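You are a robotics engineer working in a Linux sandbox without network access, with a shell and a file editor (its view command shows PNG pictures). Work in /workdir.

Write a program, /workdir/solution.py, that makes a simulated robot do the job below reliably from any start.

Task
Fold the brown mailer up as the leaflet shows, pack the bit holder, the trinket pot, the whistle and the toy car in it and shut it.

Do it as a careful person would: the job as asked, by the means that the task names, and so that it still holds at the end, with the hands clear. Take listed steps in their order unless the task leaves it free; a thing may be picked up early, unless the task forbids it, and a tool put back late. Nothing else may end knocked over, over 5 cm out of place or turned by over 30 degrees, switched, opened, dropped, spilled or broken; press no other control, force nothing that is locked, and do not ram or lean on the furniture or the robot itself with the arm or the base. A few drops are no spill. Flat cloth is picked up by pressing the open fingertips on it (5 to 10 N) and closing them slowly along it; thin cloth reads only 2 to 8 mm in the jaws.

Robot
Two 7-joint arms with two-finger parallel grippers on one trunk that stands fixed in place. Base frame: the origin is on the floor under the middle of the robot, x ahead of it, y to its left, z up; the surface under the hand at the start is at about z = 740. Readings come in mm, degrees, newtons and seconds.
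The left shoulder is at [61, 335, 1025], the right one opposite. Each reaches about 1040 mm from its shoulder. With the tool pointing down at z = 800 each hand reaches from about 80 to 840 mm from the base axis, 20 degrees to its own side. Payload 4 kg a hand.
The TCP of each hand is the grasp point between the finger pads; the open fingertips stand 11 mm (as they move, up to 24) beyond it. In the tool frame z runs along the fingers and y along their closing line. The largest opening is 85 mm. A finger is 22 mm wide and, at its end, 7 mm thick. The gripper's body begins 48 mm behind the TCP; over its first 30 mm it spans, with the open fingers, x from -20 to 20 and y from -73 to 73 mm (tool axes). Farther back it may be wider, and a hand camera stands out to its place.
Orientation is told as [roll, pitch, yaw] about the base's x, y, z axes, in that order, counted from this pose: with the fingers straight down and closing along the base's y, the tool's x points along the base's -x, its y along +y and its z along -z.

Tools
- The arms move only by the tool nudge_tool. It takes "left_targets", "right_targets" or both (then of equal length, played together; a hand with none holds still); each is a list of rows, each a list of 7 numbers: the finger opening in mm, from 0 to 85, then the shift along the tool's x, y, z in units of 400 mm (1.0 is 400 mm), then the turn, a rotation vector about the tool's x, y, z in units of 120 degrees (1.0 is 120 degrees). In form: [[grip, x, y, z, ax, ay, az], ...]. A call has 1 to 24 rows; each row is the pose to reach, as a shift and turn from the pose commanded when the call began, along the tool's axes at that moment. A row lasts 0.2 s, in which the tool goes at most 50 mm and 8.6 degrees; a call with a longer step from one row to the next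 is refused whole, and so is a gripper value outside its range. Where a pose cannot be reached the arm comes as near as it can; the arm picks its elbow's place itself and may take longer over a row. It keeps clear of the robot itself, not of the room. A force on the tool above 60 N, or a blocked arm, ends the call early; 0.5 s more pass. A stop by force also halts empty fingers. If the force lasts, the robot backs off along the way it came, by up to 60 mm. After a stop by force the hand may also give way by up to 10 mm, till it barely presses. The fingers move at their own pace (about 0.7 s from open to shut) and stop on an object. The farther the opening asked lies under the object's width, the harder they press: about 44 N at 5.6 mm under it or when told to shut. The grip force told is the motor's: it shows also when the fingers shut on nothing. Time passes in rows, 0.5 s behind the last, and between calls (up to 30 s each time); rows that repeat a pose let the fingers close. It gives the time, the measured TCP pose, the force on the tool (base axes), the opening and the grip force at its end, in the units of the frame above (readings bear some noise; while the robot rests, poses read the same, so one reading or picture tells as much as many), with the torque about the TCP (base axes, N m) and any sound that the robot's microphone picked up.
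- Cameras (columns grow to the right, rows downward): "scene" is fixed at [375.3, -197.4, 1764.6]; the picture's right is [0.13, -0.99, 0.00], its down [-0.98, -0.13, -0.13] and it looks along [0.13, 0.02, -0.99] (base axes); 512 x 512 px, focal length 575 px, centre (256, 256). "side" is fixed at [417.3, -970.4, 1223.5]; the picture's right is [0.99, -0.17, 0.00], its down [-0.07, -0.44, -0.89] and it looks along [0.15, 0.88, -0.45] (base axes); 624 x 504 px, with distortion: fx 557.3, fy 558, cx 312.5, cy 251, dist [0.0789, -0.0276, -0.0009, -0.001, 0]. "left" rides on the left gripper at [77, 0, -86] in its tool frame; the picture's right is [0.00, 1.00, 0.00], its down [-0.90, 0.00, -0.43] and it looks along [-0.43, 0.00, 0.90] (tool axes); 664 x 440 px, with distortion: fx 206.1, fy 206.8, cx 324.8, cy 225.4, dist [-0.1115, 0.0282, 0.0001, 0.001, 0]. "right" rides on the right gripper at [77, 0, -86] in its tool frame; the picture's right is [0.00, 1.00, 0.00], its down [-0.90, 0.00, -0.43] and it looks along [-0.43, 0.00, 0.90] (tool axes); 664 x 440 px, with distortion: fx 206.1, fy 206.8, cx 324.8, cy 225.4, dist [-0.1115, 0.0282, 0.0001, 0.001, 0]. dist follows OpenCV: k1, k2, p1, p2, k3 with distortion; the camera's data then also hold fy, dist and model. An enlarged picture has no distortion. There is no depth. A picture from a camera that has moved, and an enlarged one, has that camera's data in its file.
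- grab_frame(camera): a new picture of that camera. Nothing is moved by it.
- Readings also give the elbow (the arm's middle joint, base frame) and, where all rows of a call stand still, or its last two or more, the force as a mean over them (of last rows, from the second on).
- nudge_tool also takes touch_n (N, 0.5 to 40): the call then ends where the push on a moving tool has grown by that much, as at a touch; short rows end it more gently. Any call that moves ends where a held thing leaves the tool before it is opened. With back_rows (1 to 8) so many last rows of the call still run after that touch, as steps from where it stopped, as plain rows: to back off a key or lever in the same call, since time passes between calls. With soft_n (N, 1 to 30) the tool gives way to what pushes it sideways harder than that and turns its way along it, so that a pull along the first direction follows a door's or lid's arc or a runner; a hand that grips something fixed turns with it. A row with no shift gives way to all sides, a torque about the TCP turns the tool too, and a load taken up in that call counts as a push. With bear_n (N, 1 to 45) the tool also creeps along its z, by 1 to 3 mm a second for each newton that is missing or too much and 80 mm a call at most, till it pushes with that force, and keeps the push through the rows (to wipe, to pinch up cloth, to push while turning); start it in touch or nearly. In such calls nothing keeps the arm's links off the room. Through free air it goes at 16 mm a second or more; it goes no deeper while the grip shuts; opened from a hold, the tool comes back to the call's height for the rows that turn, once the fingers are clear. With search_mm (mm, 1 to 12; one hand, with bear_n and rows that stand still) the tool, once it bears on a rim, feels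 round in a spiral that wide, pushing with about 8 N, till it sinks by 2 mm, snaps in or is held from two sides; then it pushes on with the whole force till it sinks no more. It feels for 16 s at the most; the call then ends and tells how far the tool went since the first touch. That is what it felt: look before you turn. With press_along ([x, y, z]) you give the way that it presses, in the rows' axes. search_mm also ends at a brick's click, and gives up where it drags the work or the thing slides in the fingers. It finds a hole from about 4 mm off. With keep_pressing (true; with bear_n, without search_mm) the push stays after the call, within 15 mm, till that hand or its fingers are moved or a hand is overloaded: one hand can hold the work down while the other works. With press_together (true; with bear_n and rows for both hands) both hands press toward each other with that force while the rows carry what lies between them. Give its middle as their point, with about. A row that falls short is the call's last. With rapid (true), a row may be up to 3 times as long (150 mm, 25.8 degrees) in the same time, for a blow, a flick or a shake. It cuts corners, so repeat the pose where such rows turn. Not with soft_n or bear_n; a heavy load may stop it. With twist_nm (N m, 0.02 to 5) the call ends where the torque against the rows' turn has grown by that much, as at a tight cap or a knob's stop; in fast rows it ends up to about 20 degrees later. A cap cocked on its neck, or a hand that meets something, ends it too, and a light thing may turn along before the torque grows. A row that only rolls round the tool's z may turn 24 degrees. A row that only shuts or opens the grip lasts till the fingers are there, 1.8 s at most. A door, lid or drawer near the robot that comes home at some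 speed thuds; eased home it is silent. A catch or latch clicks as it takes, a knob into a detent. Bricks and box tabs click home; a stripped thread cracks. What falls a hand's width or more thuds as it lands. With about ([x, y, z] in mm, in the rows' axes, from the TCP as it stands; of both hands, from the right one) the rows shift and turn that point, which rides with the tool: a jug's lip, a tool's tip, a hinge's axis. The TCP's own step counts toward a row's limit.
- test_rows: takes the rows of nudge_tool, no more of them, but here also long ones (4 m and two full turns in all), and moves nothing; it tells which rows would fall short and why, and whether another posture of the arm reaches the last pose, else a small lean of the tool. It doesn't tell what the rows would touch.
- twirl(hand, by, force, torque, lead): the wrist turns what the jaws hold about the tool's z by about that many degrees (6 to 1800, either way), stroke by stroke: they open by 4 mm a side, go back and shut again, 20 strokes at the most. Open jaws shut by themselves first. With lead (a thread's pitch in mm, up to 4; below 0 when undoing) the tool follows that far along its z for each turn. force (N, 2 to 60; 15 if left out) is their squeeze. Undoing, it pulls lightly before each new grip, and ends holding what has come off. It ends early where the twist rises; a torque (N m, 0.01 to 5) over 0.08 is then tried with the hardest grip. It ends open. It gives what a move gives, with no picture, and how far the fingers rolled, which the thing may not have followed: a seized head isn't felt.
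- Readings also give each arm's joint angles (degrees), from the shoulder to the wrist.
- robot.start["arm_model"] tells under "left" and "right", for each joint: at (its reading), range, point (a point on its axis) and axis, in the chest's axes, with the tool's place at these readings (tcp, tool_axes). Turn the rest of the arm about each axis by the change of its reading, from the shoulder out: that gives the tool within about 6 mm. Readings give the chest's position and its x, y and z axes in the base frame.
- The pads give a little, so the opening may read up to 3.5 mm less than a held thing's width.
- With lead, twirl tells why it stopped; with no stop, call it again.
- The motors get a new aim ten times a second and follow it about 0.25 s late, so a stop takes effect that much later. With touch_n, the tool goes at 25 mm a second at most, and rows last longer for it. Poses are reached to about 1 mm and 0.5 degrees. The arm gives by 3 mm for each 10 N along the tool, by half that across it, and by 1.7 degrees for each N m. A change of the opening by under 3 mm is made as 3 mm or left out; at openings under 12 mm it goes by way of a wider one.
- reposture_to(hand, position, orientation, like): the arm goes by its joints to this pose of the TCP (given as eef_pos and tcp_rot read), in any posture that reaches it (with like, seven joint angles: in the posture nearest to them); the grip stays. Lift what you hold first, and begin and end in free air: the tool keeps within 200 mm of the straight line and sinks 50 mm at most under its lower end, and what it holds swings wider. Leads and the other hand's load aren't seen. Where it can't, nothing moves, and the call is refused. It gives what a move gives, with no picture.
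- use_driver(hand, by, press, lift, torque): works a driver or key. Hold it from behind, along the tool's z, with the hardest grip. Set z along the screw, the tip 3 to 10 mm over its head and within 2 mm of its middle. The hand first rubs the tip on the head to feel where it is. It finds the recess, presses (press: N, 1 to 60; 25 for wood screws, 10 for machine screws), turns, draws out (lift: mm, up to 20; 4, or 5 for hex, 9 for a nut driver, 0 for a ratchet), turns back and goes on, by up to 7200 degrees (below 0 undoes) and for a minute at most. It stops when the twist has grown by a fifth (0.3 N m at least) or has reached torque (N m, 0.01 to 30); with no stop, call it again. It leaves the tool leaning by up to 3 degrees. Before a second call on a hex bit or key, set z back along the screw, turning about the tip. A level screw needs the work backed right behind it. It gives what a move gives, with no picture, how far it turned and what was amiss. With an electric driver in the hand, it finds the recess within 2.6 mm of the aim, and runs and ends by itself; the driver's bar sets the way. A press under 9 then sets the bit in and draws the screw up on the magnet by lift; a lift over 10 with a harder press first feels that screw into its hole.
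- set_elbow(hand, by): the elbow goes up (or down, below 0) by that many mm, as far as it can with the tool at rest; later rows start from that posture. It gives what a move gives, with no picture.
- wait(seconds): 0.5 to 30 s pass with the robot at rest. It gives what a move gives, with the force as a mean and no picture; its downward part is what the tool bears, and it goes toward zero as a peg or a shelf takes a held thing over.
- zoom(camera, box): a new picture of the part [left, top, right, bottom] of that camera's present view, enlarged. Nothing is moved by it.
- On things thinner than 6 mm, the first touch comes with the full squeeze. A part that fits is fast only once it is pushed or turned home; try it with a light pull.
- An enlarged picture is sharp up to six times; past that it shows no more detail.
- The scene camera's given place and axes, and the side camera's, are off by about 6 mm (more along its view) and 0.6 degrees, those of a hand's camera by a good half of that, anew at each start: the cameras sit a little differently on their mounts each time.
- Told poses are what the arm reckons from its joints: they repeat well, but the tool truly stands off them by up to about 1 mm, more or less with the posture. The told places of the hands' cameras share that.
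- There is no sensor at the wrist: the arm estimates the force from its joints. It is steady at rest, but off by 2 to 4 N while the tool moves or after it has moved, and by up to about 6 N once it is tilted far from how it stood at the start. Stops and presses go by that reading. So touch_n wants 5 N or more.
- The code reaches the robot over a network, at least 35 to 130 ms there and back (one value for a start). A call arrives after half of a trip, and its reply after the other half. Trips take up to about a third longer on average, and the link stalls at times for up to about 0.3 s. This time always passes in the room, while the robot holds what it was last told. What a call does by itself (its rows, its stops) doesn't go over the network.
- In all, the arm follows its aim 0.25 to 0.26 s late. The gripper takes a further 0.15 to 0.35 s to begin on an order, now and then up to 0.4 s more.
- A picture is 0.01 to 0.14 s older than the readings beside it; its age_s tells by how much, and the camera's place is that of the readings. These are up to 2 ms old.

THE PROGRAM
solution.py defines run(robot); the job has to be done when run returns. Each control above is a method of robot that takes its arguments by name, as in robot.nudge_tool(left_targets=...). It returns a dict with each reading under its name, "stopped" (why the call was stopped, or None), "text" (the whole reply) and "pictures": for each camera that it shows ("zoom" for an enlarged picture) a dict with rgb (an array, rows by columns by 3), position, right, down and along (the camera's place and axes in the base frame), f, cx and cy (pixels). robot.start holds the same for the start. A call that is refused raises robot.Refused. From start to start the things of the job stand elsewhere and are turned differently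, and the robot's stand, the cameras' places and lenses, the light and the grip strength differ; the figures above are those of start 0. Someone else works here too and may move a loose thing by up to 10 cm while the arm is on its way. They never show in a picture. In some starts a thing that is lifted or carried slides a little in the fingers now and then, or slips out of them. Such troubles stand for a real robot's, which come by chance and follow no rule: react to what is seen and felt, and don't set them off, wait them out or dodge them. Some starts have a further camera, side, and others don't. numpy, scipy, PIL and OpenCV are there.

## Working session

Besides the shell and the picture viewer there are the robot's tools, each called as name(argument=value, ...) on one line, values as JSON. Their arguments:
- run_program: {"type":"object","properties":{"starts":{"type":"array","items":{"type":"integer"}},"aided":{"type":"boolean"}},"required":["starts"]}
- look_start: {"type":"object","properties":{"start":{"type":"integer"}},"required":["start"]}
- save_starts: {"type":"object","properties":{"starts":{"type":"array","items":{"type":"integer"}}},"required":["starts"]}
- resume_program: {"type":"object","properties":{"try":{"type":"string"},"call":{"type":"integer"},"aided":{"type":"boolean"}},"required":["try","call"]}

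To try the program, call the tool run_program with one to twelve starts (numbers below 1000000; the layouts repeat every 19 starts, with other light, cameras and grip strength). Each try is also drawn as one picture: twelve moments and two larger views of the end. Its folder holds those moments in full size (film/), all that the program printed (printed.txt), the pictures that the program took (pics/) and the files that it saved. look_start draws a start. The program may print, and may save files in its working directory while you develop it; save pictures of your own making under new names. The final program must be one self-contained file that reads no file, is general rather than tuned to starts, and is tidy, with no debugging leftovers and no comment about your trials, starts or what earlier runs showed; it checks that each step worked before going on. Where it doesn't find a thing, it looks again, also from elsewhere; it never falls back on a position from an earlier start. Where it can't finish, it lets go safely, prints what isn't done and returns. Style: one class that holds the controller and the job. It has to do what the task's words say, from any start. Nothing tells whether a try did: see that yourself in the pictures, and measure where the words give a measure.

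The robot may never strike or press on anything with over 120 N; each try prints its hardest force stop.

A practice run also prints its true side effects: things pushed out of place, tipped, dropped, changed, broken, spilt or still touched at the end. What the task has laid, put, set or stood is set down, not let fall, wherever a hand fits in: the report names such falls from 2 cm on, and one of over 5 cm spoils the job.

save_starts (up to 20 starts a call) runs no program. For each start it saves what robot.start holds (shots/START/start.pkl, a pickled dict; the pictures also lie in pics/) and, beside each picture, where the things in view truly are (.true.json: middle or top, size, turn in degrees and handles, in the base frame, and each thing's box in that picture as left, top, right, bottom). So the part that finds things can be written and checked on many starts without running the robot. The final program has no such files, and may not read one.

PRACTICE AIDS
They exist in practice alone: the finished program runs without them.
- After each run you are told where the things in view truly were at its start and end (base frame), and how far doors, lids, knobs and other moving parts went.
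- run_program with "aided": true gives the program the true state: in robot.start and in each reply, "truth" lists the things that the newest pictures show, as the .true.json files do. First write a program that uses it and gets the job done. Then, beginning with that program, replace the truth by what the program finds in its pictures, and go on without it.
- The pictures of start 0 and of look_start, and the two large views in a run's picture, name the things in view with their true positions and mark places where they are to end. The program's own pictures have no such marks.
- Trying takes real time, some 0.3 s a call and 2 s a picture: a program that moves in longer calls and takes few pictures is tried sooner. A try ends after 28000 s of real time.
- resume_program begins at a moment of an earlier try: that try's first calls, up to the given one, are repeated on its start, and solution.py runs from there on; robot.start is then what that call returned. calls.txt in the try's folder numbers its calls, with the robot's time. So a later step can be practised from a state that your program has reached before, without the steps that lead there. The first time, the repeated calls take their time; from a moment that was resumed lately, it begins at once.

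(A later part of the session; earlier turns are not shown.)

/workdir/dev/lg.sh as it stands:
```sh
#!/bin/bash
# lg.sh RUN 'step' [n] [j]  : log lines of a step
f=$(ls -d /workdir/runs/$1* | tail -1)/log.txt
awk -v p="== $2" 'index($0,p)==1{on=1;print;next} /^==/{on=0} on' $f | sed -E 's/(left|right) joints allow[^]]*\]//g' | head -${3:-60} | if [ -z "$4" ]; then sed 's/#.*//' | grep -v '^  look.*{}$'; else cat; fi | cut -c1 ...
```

```bash
cd /workdir; sed -i 's|^f=.*|f=/workdir/runs/$1/log.txt|' dev/lg.sh; F='grep -E roll_in|crease_r|lock_side|LETGO|FAILED|=='; dev/lg.sh 072_start19 'locking the left' 40 | $F | cut -c1-170;  dev/lg.sh 072_start2 'locking the left' 40 | $F | cut -c1-170; dev/lg.sh 072_start19 'locking the right' 70 | $F | cut -c1-170; dev/lg.sh 072_start2 'locking the right' 50 | $F | cut -c1-170
```

```text
== locking the left inner wall call 295
[308] 477 crease_ridge L(-215.4,-4.5,50.3|2,0,-1|0) LO=43 RW=39 RO=26 
[309] 482 crease_ridge L(-91.9,-4.0,61.7|-6,-7,21|0) LBE=90 LFE=90 LO=90 LT=82 RFE=76 RO=24 box=(497,-227,-93,0) 
[310] 484 crease_ridge L(-91.9,-3.9,61.6|-5,-7,21|0) R(104.7,1.0,52.0|4,-2,11|58) LT=83 
[311] 487 crease_ridge L(-170.4,-4.6,79.5|1,-0,-0|0) LFE=84 LO=50 LT=45 RW=35 RO=23 
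[312] 491 roll_in L(-180.7,-4.6,76.7|-0,-0,0|60) RW=33 RO=22 
[313] 493 roll_in L(-85.7,-4.6,55.1|-1,-2,2|60) LFE=90 LO=90 LT=67 LI=38 
[314] 495 roll_in L(-85.7,-4.3,53.5|-1,-2,2|48) LBE=89 LFE=89 LO=84 LT=72 LI=42 
[315] 498 roll_in L(-86.1,-4.8,11.8|2,-1,2|32) LO=89 LT=98 LI=59 
[316] 503 roll_in L(-93.6,-4.8,12.2|5,1,1|14) LBE=90 LFE=90 LO=90 LT=71 LI=104 RBE=77 box=(498,-227,-93,0) 
[317] 504 roll_in L(-96.0,-4.5,12.2|3,0,0|10) LT=70 LI=110 RBE=76 box=(498,-226,-93,0) 
[318] 508 roll_in L(-95.7,-2.7,5.2|-3,-4,16|9) LT=80 LI=100 RO=21 box=(498,-227,-93,0) heard: click, click 
[319] 508 roll_in L(-95.6,-3.1,5.6|2,0,1|9)  
[320] 510 roll_in L(-95.9,-3.8,6.9|1,-1,0|40) LI=99 
[321] 512 roll_in L(-97.6,-4.4,30.0|-0,-1,0|85)  
[322] 514 roll_in L(-118.2,-4.4,109.5|1,-2,0|85) RW=31 RO=20 box=(498,-227,-93,1) 
[328] 523 lock_side L(-93.4,-4.1,125.2|-0,-0,-0|0)  
[329] 525 lock_side L(-94.5,-3.5,63.8|1,-1,0|0) RBE=77 box=(498,-227,-93,0) 
[330] 527 lock_side L(-93.5,-3.3,61.6|-5,-6,21|0) LT=82 LI=97 RFE=77 
== locking the left inner wall call 242
[255] 398 crease_ridge L(-215.2,-3.4,51.2|2,-2,0|0) back=83 LO=44 RW=58 
[256] 403 crease_ridge L(-92.7,-3.3,61.2|-4,-6,23|0) LBE=90 LFE=90 LO=90 LT=80 
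[257] 405 crease_ridge L(-92.5,-3.3,61.0|-4,-6,23|0) R(103.3,-0.4,52.9|3,-4,14|57) LT=83 
[258] 407 crease_ridge L(-170.0,-3.9,79.4|2,-1,1|0) LFE=85 LO=52 LT=44 RW=55 
[259] 411 roll_in L(-180.7,-4.4,76.3|2,-1,0|60) LO=50 RFE=78 RW=54 
[260] 414 roll_in L(-85.3,-4.4,54.5|2,-1,2|60) LFE=90 LO=90 LT=66 LI=40 
[261] 416 roll_in L(-85.5,-4.3,52.5|2,-1,2|48) LBE=89 LFE=89 LO=84 LT=70 LI=44 
[262] 419 roll_in L(-87.3,-4.5,11.5|3,-1,2|33) LFE=90 LO=89 LT=93 LI=65 
[263] 423 roll_in L(-93.2,-3.6,11.6|6,-0,1|14) LBE=90 LO=90 LT=70 LI=105 
[264] 424 roll_in L(-95.7,-3.9,12.0|3,-1,3|10) LI=110 
[265] 428 roll_in L(-95.4,-4.1,10.7|-2,-9,29|10) LT=80 LI=100 heard: click, click 
[266] 428 roll_in L(-95.4,-4.2,10.7|1,-4,12|10)  
[267] 431 roll_in L(-95.6,-4.1,6.3|1,-1,-1|40) LI=99 RBE=82 
[268] 432 roll_in L(-97.3,-3.8,29.6|2,-1,-0|85)  
[269] 434 roll_in L(-118.3,-3.6,109.6|2,-1,1|85) RW=48 
[275] 444 lock_side L(-93.7,-3.0,125.2|2,-0,0|0) RW=44 
[276] 445 lock_side L(-93.8,-4.7,63.5|1,-2,1|0)  
[277] 447 lock_side L(-92.8,-4.2,61.3|-1,-8,21|0) LT=81 LI=98 RBE=83 
== locking the right inner wall call 337
[347] 550 crease_ridge R(214.7,-3.7,50.0|0,-0,1|0) RO=21 
[348] 555 crease_ridge R(103.1,-2.3,64.0|20,-6,32|0) LT=84 LI=96 RBE=98 RFE=98 RO=91 RT=22 RI=-15 box=(500,-226,-92,0) 
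[349] 557 crease_ridge L(-94.6,-4.9,61.5|-2,-1,22|0) R(102.7,-2.3,64.0|19,-5,32|0) RBE=109 RFE=108 RI=-16 
[350] 559 crease_ridge R(169.8,-4.8,80.2|-2,-0,-1|0) LT=85 LI=94 RFE=85 RO=51 RT=9 RI=2 
[351] 563 roll_in R(179.7,-4.0,77.6|-1,1,0|60) RFE=86 RO=62 RT=12 RI=6 
[352] 566 roll_in R(85.4,-4.0,57.1|2,-1,3|64) RBE=90 RFE=90 RO=90 RT=50 RI=29 
[353] 572 roll_in R(83.9,-5.0,54.9|-1,-1,3|53) RT=67 
[354] 575 roll_in R(79.9,-1.9,18.7|-10,3,10|47) RBE=89 RO=89 RT=98 RI=62 box=(500,-227,-92,0) 
LETGO RuntimeError: the inner wall is caught in the jaws
FAILED locking the right inner wall
[373] 604 roll_in R(180.1,-5.5,77.1|-0,1,-0|60) RFE=87 
[374] 606 roll_in R(85.4,-4.9,55.9|0,-1,2|60) RBE=88 RFE=88 RO=74 RT=71 RI=44 
[375] 608 roll_in R(85.3,-4.4,53.2|1,1,2|47) RO=78 RI=46 stopped in row 3 (right hand): the held thing left the tool; the commanded pose is now the measured one 
[376] 609 roll_in R(85.1,-4.4,52.9|1,0,3|47) RO=79 RT=72 
[377] 612 roll_in R(85.5,-3.6,12.6|-2,2,1|33) RBE=89 RFE=90 RO=89 RT=98 RI=60 
[378] 616 roll_in R(90.2,-4.0,13.0|-6,-0,2|16) RBE=90 RT=73 RI=99 
[379] 618 roll_in R(94.0,-4.1,13.4|-2,-1,5|9) RO=90 RT=71 RI=109 box=(495,-225,-93,0) 
[380] 621 roll_in R(93.8,-2.7,4.6|-4,-3,21|9) RT=81 RI=100 heard: click, click 
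[381] 622 roll_in R(94.4,-3.7,5.0|-4,4,1|9) box=(494,-225,-93,0) 
[382] 624 roll_in R(95.3,-4.0,7.1|-1,1,-0|40) RI=98 
[383] 626 roll_in R(96.8,-4.3,30.5|-1,-0,0|85)  
[384] 627 roll_in R(117.9,-4.2,110.1|-0,0,-0|85) RW=57 
[389] 636 lock_side R(93.8,-3.5,124.3|0,-1,1|0)  
[390] 637 lock_side R(93.4,-3.9,63.8|-1,-0,0|0)  
[391] 639 lock_side R(92.7,-3.8,60.9|-2,-7,29|0) RT=84 RI=95 
== locking the right inner wall call 284
[294] 468 crease_ridge R(215.0,-5.2,49.5|1,3,-1|0) RO=25 
[295] 473 crease_ridge R(103.7,-1.9,64.1|23,-6,32|0) LT=83 LI=96 RBE=107 RFE=106 RO=91 RT=14 RI=-1 box=(515,-166,-91,0) 
[296] 475 crease_ridge L(-95.5,-4.2,61.0|-3,-2,22|0) R(103.5,-1.8,64.1|23,-6,32|0) RBE=109 RFE=108 box=(515,-165,-91,0) 
[297] 477 crease_ridge R(169.4,-2.9,80.2|2,1,-2|0) LT=84 LI=95 RW=67 RO=49 RT=3 RI=14 box=(515,-165,-92,0) 
[298] 481 roll_in R(179.5,-3.6,77.8|1,1,0|60) RFE=86 RO=60 RT=4 RI=18 
[299] 484 roll_in R(84.6,-2.0,58.3|2,1,7|64) RBE=90 RFE=90 RO=90 RT=20 RI=52 
[300] 486 roll_in R(84.0,-2.3,56.0|2,2,6|52) RBE=89 RFE=89 RO=87 RT=21 RI=63 
[301] 489 roll_in R(85.0,1.0,21.6|0,4,14|42) RBE=90 RFE=90 RO=89 RT=16 RI=118 
LETGO RuntimeError: the inner wall is caught in the jaws
FAILED locking the right inner wall
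[319] 520 roll_in R(180.7,-4.1,75.9|1,1,2|60)  
[320] 523 roll_in R(85.1,-3.7,54.9|2,0,1|60) RBE=89 RFE=89 RO=89 RT=14 RI=96 
[321] 525 roll_in R(85.0,-3.6,53.0|2,-1,0|48) RO=84 RI=102 
[322] 528 roll_in R(86.3,-3.7,12.2|-1,0,2|32) RBE=90 RFE=90 RO=90 RT=18 RI=137 
[323] 532 roll_in R(92.1,-3.8,10.7|-5,-0,2|14) RT=48 RI=126 
[324] 533 roll_in R(94.1,-3.8,10.0|-3,1,2|9) RT=57 RI=122 
[325] 537 roll_in R(94.2,-3.4,8.0|-0,-6,31|9) RT=61 RI=119 
[326] 537 roll_in R(94.1,-3.3,7.8|-2,-0,8|9)  
[327] 540 roll_in R(95.2,-4.1,6.4|-0,-1,2|40) RO=89 RT=48 RI=115 
[328] 542 roll_in R(96.6,-3.9,29.4|0,0,3|85) RBE=89 RFE=89 RO=82 RT=38 RI=92 
[329] 543 roll_in R(118.2,-3.7,109.7|2,0,-0|85) RFE=85 RW=55 RO=51 RT=32 RI=79 
FAILED locking the right inner wall
```

```bash
cd /workdir; for r in 072_start19 072_start2 071_start19 071_start32; do echo "-- $r"; grep -E "RW=|^==" runs/$r/log.txt | sed 's/#.*//' | awk '/^==/{h=$0;next} /^\[/{if(h){print h;h=""}; match($0,/RW=-?[0-9]+/); printf "%s %s %s; ", $1,$3,substr($0,RSTART,RLENGTH)}' | sed 's/==/\n==/g' | cut -c1-420 | head -14; echo; done
```

```text
-- 072_start19

== folding the back wall call 59
[73] pry RW=38; [74] pry RW=58; [75] pry RW=26; [77] push_over RW=71; [78] push_over RW=36; [79] lift_wing RW=34; [99] fold_back_wall RW=49; [100] fold_back_wall RW=19; [101] fold_back_wall RW=-8; [103] fold_back_wall RW=5; 
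== folding the right ears call 178
[193] fold_ear RW=107; [194] fold_ear RW=106; [195] fold_ear RW=61; 
== raising the right outer wall call 264
[265] hold RW=60; 
== locking the left inner wall call 295
[302] hold_walls_upright RW=55; [303] hold_walls_upright RW=51; [304] hold_walls_upright RW=46; [305] hold_walls_upright RW=41; [308] crease_ridge RW=39; [311] crease_ridge RW=35; [312] roll_in RW=33; [322] roll_in RW=31; [331] retire RW=30; [332] retire RW=31; [333] retire RW=47; 
== locking the right inner wall call 337
[356] let_go RW=69; [369] hold RW=68; [384] roll_in RW=57; 
== folding the right wing call 430
[441] fold_wing RW=158; [443] fold_wing RW=92; 

-- 072_start2

== folding the back wall call 41
[55] pry RW=38; [56] pry RW=58; [57] pry RW=26; [59] push_over RW=72; [60] push_over RW=36; [61] lift_wing RW=34; [81] fold_back_wall RW=49; [82] fold_back_wall RW=18; [83] fold_back_wall RW=-11; [84] fold_back_wall RW=-10; [85] fold_back_wall RW=5; [86] fold_back_wall RW=6; 
== folding the right ears call 132
[147] fold_ear RW=117; [149] fold_ear RW=67; 
== folding the left ears call 155
[173] retire RW=66; 
== locking the left inner wall call 242
[249] hold_walls_upright RW=64; [250] hold_walls_upright RW=63; [251] hold_walls_upright RW=61; [252] hold_walls_upright RW=59; [255] crease_ridge RW=58; [258] crease_ridge RW=55; [259] roll_in RW=54; [269] roll_in RW=48; [270] retire RW=47; [271] retire RW=45; [275] lock_side RW=44; [278] retire RW=37; [280] retire RW=53; 
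== locking the right inner wall call 284
[297] crease_ridge RW=67; [303] let_go RW=64; [329] roll_in RW=55; [330] retire RW=56; [334] retire RW=57; [352] let_go RW=64; [372] let_go RW=70; 

-- 071_start19

== lifting the lid call 55
[69] pry RW=41; [70] pry RW=61; [71] pry RW=28; [73] push_over RW=76; [74] push_over RW=44; [75] lift_wing RW=37; [95] fold_back_wall RW=50; [96] fold_back_wall RW=18; [97] fold_back_wall RW=-10; [99] fold_back_wall RW=5; 
== the right wing call 360
[370] fold_wing RW=6; [371] fold_wing RW=158; [372] fold_wing RW=157; [373] fold_wing RW=91; 

-- 071_start32

== lifting the lid call 25
[39] pry RW=40; [40] pry RW=60; [41] pry RW=27; [43] push_over RW=75; [44] push_over RW=41; [45] lift_wing RW=36; [65] fold_back_wall RW=50; [66] fold_back_wall RW=18; [67] fold_back_wall RW=-12; [69] fold_back_wall RW=5; 
== the right wing call 317
[328] fold_wing RW=156; [330] fold_wing RW=91; 
```

```bash
cd /workdir; dev/lg.sh 072_start2 'folding the back' 60 | tail -22 | cut -c1-170; dev/lg.sh 072_start2 'folding the right ears' 30 | grep -v hold | cut -c1-170
```

```text
[69] 96 hold L(-51.0,-40.9,125.6|3,-1,0|0)  
  look 11 q [0.62] [419.7, -195.0, -88.9] err [0.0, -1.3, 0.1] {} 0.7s
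[72] 98 hold L(-50.7,-41.7,80.0|1,-0,0|0)  
[73] 100 hold L(-48.6,-43.1,7.6|2,0,0|0)  
[74] 101 hold L(-48.4,-43.4,4.1|-6,-7,36|0)  
[75] 102 hold L(-48.4,-43.4,4.2|-1,-3,35|0)  
  look 12 q [0.58] [419.9, -195.5, -88.9] err [0.5, -1.1, 0.1] {} 0.9s
[78] 106 fold_back_wall R(199.6,199.7,129.3|-1,-1,-1|0)  
[79] 109 fold_back_wall R(145.7,201.7,68.8|1,3,0|40)  
[80] 110 fold_back_wall R(104.2,203.4,22.3|2,1,2|34)  
[81] 112 fold_back_wall R(104.3,203.8,22.4|-0,3,1|3) RW=49 
[82] 116 fold_back_wall R(112.8,134.1,123.3|2,5,-5|3) back=54 front=1 lid=3 RW=18 
[83] 119 fold_back_wall R(114.0,1.8,121.3|7,6,16|4) back=139 lid=-34 LBE=-7 RBE=-7 RW=-11 box=(421,-196,-89,0) 
[84] 126 fold_back_wall L(-48.5,-43.6,4.2|-0,-3,34|0) R(114.3,1.6,120.6|7,6,15|3) back=140 lid=-36 LBE=-11 RBE=-11 RW=-10 
[85] 128 fold_back_wall R(113.5,104.5,135.3|5,2,-3|3) back=82 lid=-17 LBE=-1 RBE=-1 RW=5 box=(421,-195,-89,0) 
[86] 129 fold_back_wall R(113.2,105.5,135.8|4,2,-1|40) back=77 RW=6 box=(421,-195,-88,0) 
[87] 130 fold_back_wall R(154.6,98.1,138.6|2,1,-2|40)  
[88] 133 fold_back_wall R(218.3,69.8,164.0|3,2,0|0)  
[89] 136 retire R(201.0,-14.5,166.0|-0,1,-0|0) box=(422,-195,-88,0) 
[90] 137 retire L(-51.5,-45.3,124.8|3,-2,1|0) back=76 box=(420,-193,-89,0) 
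[91] 139 retire L(-199.4,-14.8,164.5|2,-1,0|0)  
  look 13 q [0.73] [418.7, -193.0, -88.8] err [-0.0, -1.3, 0.2] {back=77, lid=-18, RW=4/6, front=1} 2.4s
== folding the right ears call 132
  look 20 q [0.58] [495.4, -206.7, -88.2] err [0.6, -0.6, -0.2] {} 1.1s
  look 21 q [0.6] [496.0, -207.0, -88.4] err [1.0, -1.0, -0.4] {} 0.9s
[142] 210 fold_ear R(140.3,-91.9,36.0|1,-0,-2|0) box=(497,-207,-88,0) 
[143] 214 fold_ear R(75.5,-27.3,35.4|2,2,1|0) front=74 RFE=131 
[144] 219 fold_ear L(-27.8,-0.8,7.0|-1,-3,24|0) R(75.7,-27.1,35.5|2,2,0|0)  
[145] 222 fold_ear R(170.7,-62.4,105.9|1,-0,-1|0) front=72 RFE=76 
[146] 224 fold_ear R(139.8,93.1,37.5|4,3,5|0) back=70 
[147] 227 fold_ear R(73.5,27.0,34.0|7,3,1|0) back=86 RBE=142 RW=117 RT=1 box=(490,-204,-92,0) 
[148] 233 fold_ear L(-30.1,-4.1,6.8|-4,-6,25|0) R(72.9,26.9,34.0|6,3,1|0) back=85 
[149] 235 fold_ear R(170.2,59.7,104.4|1,1,-1|0) back=77 lid=-15 RBE=83 RW=67 
[150] 236 retire R(169.6,59.9,145.7|2,2,-1|0)  
[151] 238 retire R(200.1,-15.0,163.9|1,2,-1|0)  
[152] 239 retire L(-29.2,-5.0,127.8|3,-3,0|0) box=(490,-203,-92,0) 
[153] 240 retire L(-200.0,-14.2,164.7|2,-2,-0|0)  
  look 22 q [0.66] [488.8, -203.4, -92.3] err [0.4, -1.2, -0.3] {RFE=78/76, RBE=83/83, front=74, back=78, lid=-16} 2.2s
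```

```bash
cd /workdir && cat src/a_head.py && cat src/build.sh
```

```text
"""Fold the brown mailer as the leaflet shows, pack the four things in it and shut it.

Places on the mailer are given in its own frame: the origin lies on the table under the middle of
its base, x runs along the base to the right, y toward the lid and z up. Millimetres and degrees.
"""
from contextlib import contextmanager, suppress
from functools import partial

import cv2
import numpy as np
from scipy import ndimage, optimize
from scipy.spatial.transform import Rotation

HANDS = ("left", "right")
SIDE = {"left": -1, "right": 1}
OTHER = {"left": "right", "right": "left"}
X, Y, Z = np.eye(3)
TOOL_DOWN = np.diag([-1.0, 1.0, -1.0])
POSTURE = {"left": [80, 40, 60, 100, -55, 55, 90], "right": [-5, 38, -20, 100, 10, 50, 80]}
SIDE_GIVE = 0.5  # mm by which an arm gives sideways for each newton

TABLE = 740.0
CARD = 2.8
SQUARE = -90.0  # the mailer's yaw with its lid away from the robot
HALF_DEPTH, WALL, LID = 61.4, 58.0, 119.6
RIM = WALL + CARD / 2
PIVOT = (0, 58, 0)  # middle of the smallest circle round the flat blank
LOCKED, SPRUNG = (89.5, 83, 96), (50, 46, 36)  # a side's three creases with its tabs in their slots, and let go
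CARRY = 88.0  # height of the fingertips at which a thing clears the walls

TRAY = [(-120, -75), (120, -75), (120, 75), (-120, 75), (-120, -75)]  # outlines with the pale side on their left
LEAFLET = [(0, 200), (0, -200)]

# A tint is log(red / green) + i log(blue / green), counted from that of the flat blank.
BACKGROUND = (-0.15 + 0.24j, 0, 0.1 - 0.14j)
THINGS = {  # tint, width in the jaws, place in the mailer (x, y) and the hand's yaw there
    "bit holder": (-0.7 - 0.25j, 26, (-50, -1), 0),
    "trinket pot": (0.1 + 0.44j, 40, (0, 30), -90),
    "whistle": (0.26 - 0.42j, 24, (2, -22), -90),
    "toy car": (0.9 + 0.3j, 24, (51, -1), 0),
}

CHANCE, DOUBTFUL, GOOD = 0.15, 0.33, 0.45  # mean agreement between the model's edges and a picture's


# ---- Geometry

def sin(degrees):
    return np.sin(np.radians(degrees))


def cos(degrees):
    return np.cos(np.radians(degrees))


def wrap(degrees, period=360):
    return (degrees + period / 2) % period - period / 2


def turn(axis, degrees):
    x, y, z = axis
    cross = np.array([[0, -z, y], [z, 0, -x], [-y, x, 0]])
    return np.eye(3) + sin(degrees) * cross + (1 - cos(degrees)) * cross @ cross


def rigid(rotation, shift):
    matrix = np.eye(4)
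    matrix[:3, :3], matrix[:3, 3] = rotation, shift
    return matrix


def apply(matrix, points):
    return np.asarray(points, float) @ matrix[:3, :3].T + matrix[:3, 3]


def on_table(x, y, yaw):
    return rigid(turn(Z, yaw), (x, y, TABLE))


def inside(outline, points, margin=0):
    """Which points lie within a convex outline, at least that far from its sides."""
    corners = np.asarray(outline, float) @ (1, 1j)
    sides = np.roll(corners, -1) - corners
    sense = np.sign(np.sum(corners.conj() * sides).imag)
    offsets = (points[:, :2] @ (1, 1j))[:, None] - corners
    return np.all(sense * (offsets * sides.conj() / abs(sides)).imag > margin, axis=1)


def finger_reach(opening):
    """How far the fingertips stand beyond the TCP."""
    return np.sqrt(57.15 ** 2 - (opening / 2 - 5.9) ** 2) - 32.85


# ---- The mailer's shape

def blank():
    """The panels of the flat blank: parent, a point of the crease, the way out from it, outline."""
    def mirrored(*half):
        return [*half, *[(-x, y) for x, y in half[::-1]]]

    panels = {
        "base": (None, (0, 0), (0, 0), mirrored((97.5, -61.4), (97.5, 61.4))),
        "front": ("base", (0, -61.4), (0, -1), mirrored((95, -61.4), (95, -119.4))),
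        "back": ("base", (0, 61.4), (0, 1), mirrored((95, 61.4), (95, 119.4))),
        "lid": ("back", (0, 119.4), (0, 1), mirrored((87.5, 119.4), (87.5, 239))),
        "tuck": ("lid", (0, 239), (0, 1), mirrored((82, 239), (82, 271), (78, 282), (71, 288), (62, 290))),
    }
    ear = [(95, 64.5), (152, 64.5), (152, 101.5), (128, 114.5), (95, 117)]
    wing = [(87.5, 122), (97.5, 124), (111.5, 135), (124.5, 152), (135.5, 171), (135.5, 214), (87.5, 232)]
    for hand, s in SIDE.items():
        for name, parent, x, outline in (
                ("wing", "lid", 87.5, wing),
                ("back ear", "back", 95, ear),
                ("front ear", "front", 95, [(u, -v) for u, v in ear]),
                ("outer", "base", 98.3, [(98.3, -62.5), (156.2, -62.5), (156.2, 62.5), (98.3, 62.5)]),
                ("top", hand + " outer", 156.2, [(156.2, -58), (163.1, -58), (163.1, 58), (156.2, 58)]),
                ("inner", hand + " top", 163.1, [(163.1, -58), (218.5, -56), (218.5, 56), (163.1, 58)])):
            panels[f"{hand} {name}"] = (parent, (s * x, 0), (s, 0), [(s * u, v) for u, v in outline])
    return panels


def edge_marks(panels):
    """Points along all cuts, creases and slots of the flat blank: panel number, place and direction."""
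    lines = []
    for number, (parent, _, _, outline) in enumerate(panels.values()):
        corners = outline + outline[:1] * (parent is None)
        lines += [(number, start, end, 4) for start, end in zip(corners, corners[1:])]
    for x in (-91.6, 91.6):
        for y in (-32.45, 32.45):
            corners = [(x + 2.3 * u, y + 13.15 * v) for u, v in ((-1, -1), (-1, 1), (1, 1), (1, -1), (-1, -1))]
            lines += [(0, start, end, 1.5) for start, end in zip(corners, corners[1:])]
    marks = []
    for number, start, end, pitch in lines:
        way = np.subtract(end, start)
        count = int(np.ceil(np.hypot(*way) / pitch))
        marks += [(number, (*(start + way * (k + 0.5) / count), CARD / 2), (*way / np.hypot(*way), 0))
                  for k in range(count)]
    return [np.array(column) for column in zip(*marks)]


def side_angles(hand, *angles):
    return {f"{hand} {name}": angle for name, angle in zip(("outer", "top", "inner"), angles)}


PANELS = blank()
MARK_PANEL, MARK_PLACE, MARK_WAY = edge_marks(PANELS)


def fold(angles, frame=np.eye(4)):
    """Where each panel of the flat blank goes when its creases stand at these angles."""
    moves = {}
    for name, (parent, point, out, _) in PANELS.items():
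        crease = np.array([*point, CARD / 2])
        rotation = turn((out[1], -out[0], 0), angles.get(name, 0))
        moves[name] = moves.get(parent, frame) @ rigid(rotation, crease - rotation @ crease)
    return moves


def moved_by(name, creases):
    """Whether the panel moves when one of these creases is folded."""
    return name is not None and (name in creases or moved_by(PANELS[name][0], creases))


def folded_marks(moves):
    """The places and directions of the edge marks with the panels moved like that."""
    matrices = np.array(list(moves.values()))[MARK_PANEL]
    places, ways = (np.einsum("nij,nj->ni", matrices[:, :3, :3], flat) for flat in (MARK_PLACE, MARK_WAY))
    return places + matrices[:, :3, 3], ways


def screens_of(moves):
    return [(moves[name], panel[3]) for name, panel in PANELS.items()]


# ---- Pictures. A view is a picture with its camera's data; a pixel is the number column + i * row.

def project(view, points):
    x, y, depth = np.moveaxis((points - view["position"]) @ view["axes"], -1, 0)
    return view["centre"] + view["f"] * (x + 1j * y) / np.maximum(depth, 1e-3)


def in_picture(view, pixels, border=4):
    rows, columns = view["rgb"].shape[:2]
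    return (abs(pixels.real - columns / 2) < columns / 2 - border) & (abs(pixels.imag - rows / 2) < rows / 2 - border)


def unhidden(view, points, screens):
    """Which points the camera sees past flat convex screens, each given as (frame, outline)."""
    seen = np.ones(len(points), bool)
    distance = np.linalg.norm(points - view["position"], axis=1)
    for frame, outline in screens:
        eye, local = (apply(np.linalg.inv(frame), where) - CARD / 2 * Z for where in (view["position"], points))
        part = eye[2] / (eye[2] - local[:, 2] + 1e-9)
        crossing = (part > 0) & ((1 - part) * distance > 2)
        seen[crossing] &= ~inside(outline, eye + part[crossing, None] * (local[crossing] - eye), -0.5)
    return seen


def blur(image, sigma):
    if np.iscomplexobj(image):
        return blur(image.real.copy(), sigma) + 1j * blur(image.imag.copy(), sigma)
    return cv2.GaussianBlur(image, None, sigma)


def edge_field(rgb, scale):
    """How clear an edge runs through each pixel (the size) and twice its direction (the angle)."""
    image = blur(np.log(rgb.astype(np.float32) + 12), 0.7)
    slope = cv2.Sobel(image, -1, 0, 1) - 1j * cv2.Sobel(image, -1, 1, 0)
    power = blur(np.sum(abs(slope) ** 2, axis=2), 3 * scale)
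    return blur(np.sum(slope ** 2, axis=2), scale) / (power + 3 * np.percentile(power[rgb.any(axis=2)], 25))


def agreement(view, field, points, ways):
    """For each point, how well the picture shows an edge there that runs the given way."""
    pixels = project(view, points)
    way = project(view, points + ways) - pixels
    edge = ndimage.map_coordinates(field, [pixels.imag, pixels.real], order=1)
    return (edge * (way.conj() / (abs(way) + 0.05)) ** 2).real


def tint_of(rgb):
    red, green, blue = np.moveaxis(np.log(rgb.astype(np.float32) + 8), -1, 0)
    return red - green + 1j * (blue - green)


def from_above(view, middle, reach, pitch, height):
    """The picture redrawn as a map of a level plane (columns along x, rows along y), and the part of it in sight."""
    steps = np.arange(-reach, reach + pitch / 2, pitch)
    x, y = np.meshgrid(middle[0] + steps, middle[1] + steps)
    points = np.dstack([x, y, np.full_like(x, TABLE + height)])
    pixels = project(view, points).astype(np.complex64)
    source = blur(view["rgb"], max(0.3, 0.4 * pitch * view["scale"]))
    clear = unhidden(view, points[::4, ::4].reshape(-1, 3), view["screens"]).reshape(points[::4, ::4].shape[:2])
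    shown = in_picture(view, pixels) & clear.repeat(4, 0).repeat(4, 1)[:len(steps), :len(steps)]
    return cv2.remap(source, pixels.real.copy(), pixels.imag.copy(), cv2.INTER_LINEAR), shown


def match(field, places, ways, yaws, half, power):
    """For each yaw and shift, how well a pattern of marks fits a map of directions with cells of 3 mm."""
    field = np.dstack([field.real, field.imag]).astype(np.float32)
    votes = []
    for yaw in yaws:
        spin = np.exp(1j * np.radians(yaw))
        cells, turned = (places * spin + half * (1 + 1j)) / 3, (ways * spin) ** power
        pattern = np.zeros((2 * half // 3 + 1,) * 2 + (2,), np.float32)
        np.add.at(pattern, (np.rint(cells.imag).astype(int), np.rint(cells.real).astype(int)),
                  np.column_stack([turned.real, turned.imag]))
        votes.append(cv2.matchTemplate(field, pattern, cv2.TM_CCORR))
    return np.array(votes)


def peak(votes, middle, reach, yaws):
    index, row, column = np.unravel_index(np.argmax(votes), votes.shape)
    return middle + 3 * np.array([column, row]) - reach, yaws[index]


def find_pale(views, outline, middle, reach, height):
    """Points along the outline of something paler than the table, or None if it is not in sight."""
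    corners = np.array(outline) @ (1, 1j)
    sides = [np.linspace(start, end, int(abs(end - start) / 3)) for start, end in zip(corners, corners[1:])]
    places = np.concatenate(sides)
    ways = np.concatenate([1j * np.gradient(side) / abs(side[1] - side[0]) for side in sides])
    half, yaws = 3 * int(abs(places).max() / 3 + 2), np.arange(-40, 41, 2)
    field = 0
    for view in views:
        image, shown = from_above(view, middle, reach + half, 3, height)
        tint = tint_of(image)
        down, across = np.gradient(blur(tint.imag - tint.real, 1))
        field = field + (across + 1j * down) * ndimage.binary_erosion(shown, iterations=3)
    votes = match(field / np.maximum(abs(field), 0.06), places, ways, yaws, half, 1)
    if votes.max() < 70:
        return None
    middle, yaw = peak(votes, middle, reach, yaws)
    return apply(on_table(*middle, yaw), np.column_stack([places.real, places.imag, 0 * places.real]))[:, :2]


class MailerPacker:
    """The controller of both arms and the job that it does."""

    def __init__(self, robot):
        self.robot = robot
        self.readings = robot.start
        self.aim = {hand: self.tool(hand) for hand in HANDS}
        self.grip = {hand: 85.0 for hand in HANDS}
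        self.carrying = False
        self.clicks = 0
        self.lens = {hand: self.camera(robot.start["pictures"][hand], self.into_tool(hand)) for hand in HANDS}
        self.mount = {hand: np.zeros(6) for hand in HANDS}
        self.card_tint = {}
        self.place = np.array([0.0, 0.0, SQUARE])
        self.angles = dict.fromkeys(PANELS, 0.0)
        self.tray = self.leaflet = None

#!/bin/bash
# build.sh CLASS [file with MAIN]   |   build.sh final
cd /workdir/src
if [ "$1" = final ]; then cat a_head.py b_arm.py c_see.py d_job.py > ../solution.py; exit; fi
cat a_head.py b_arm.py c_see.py d_job.py z_dev.py > ../solution.py
echo "CLASS=$1" >> ../solution.py
if [ -n "$2" ]; then cat $2 >> ../solution.py; else echo "def MAIN(s): s.work()" >> ../solution.py; fi
```

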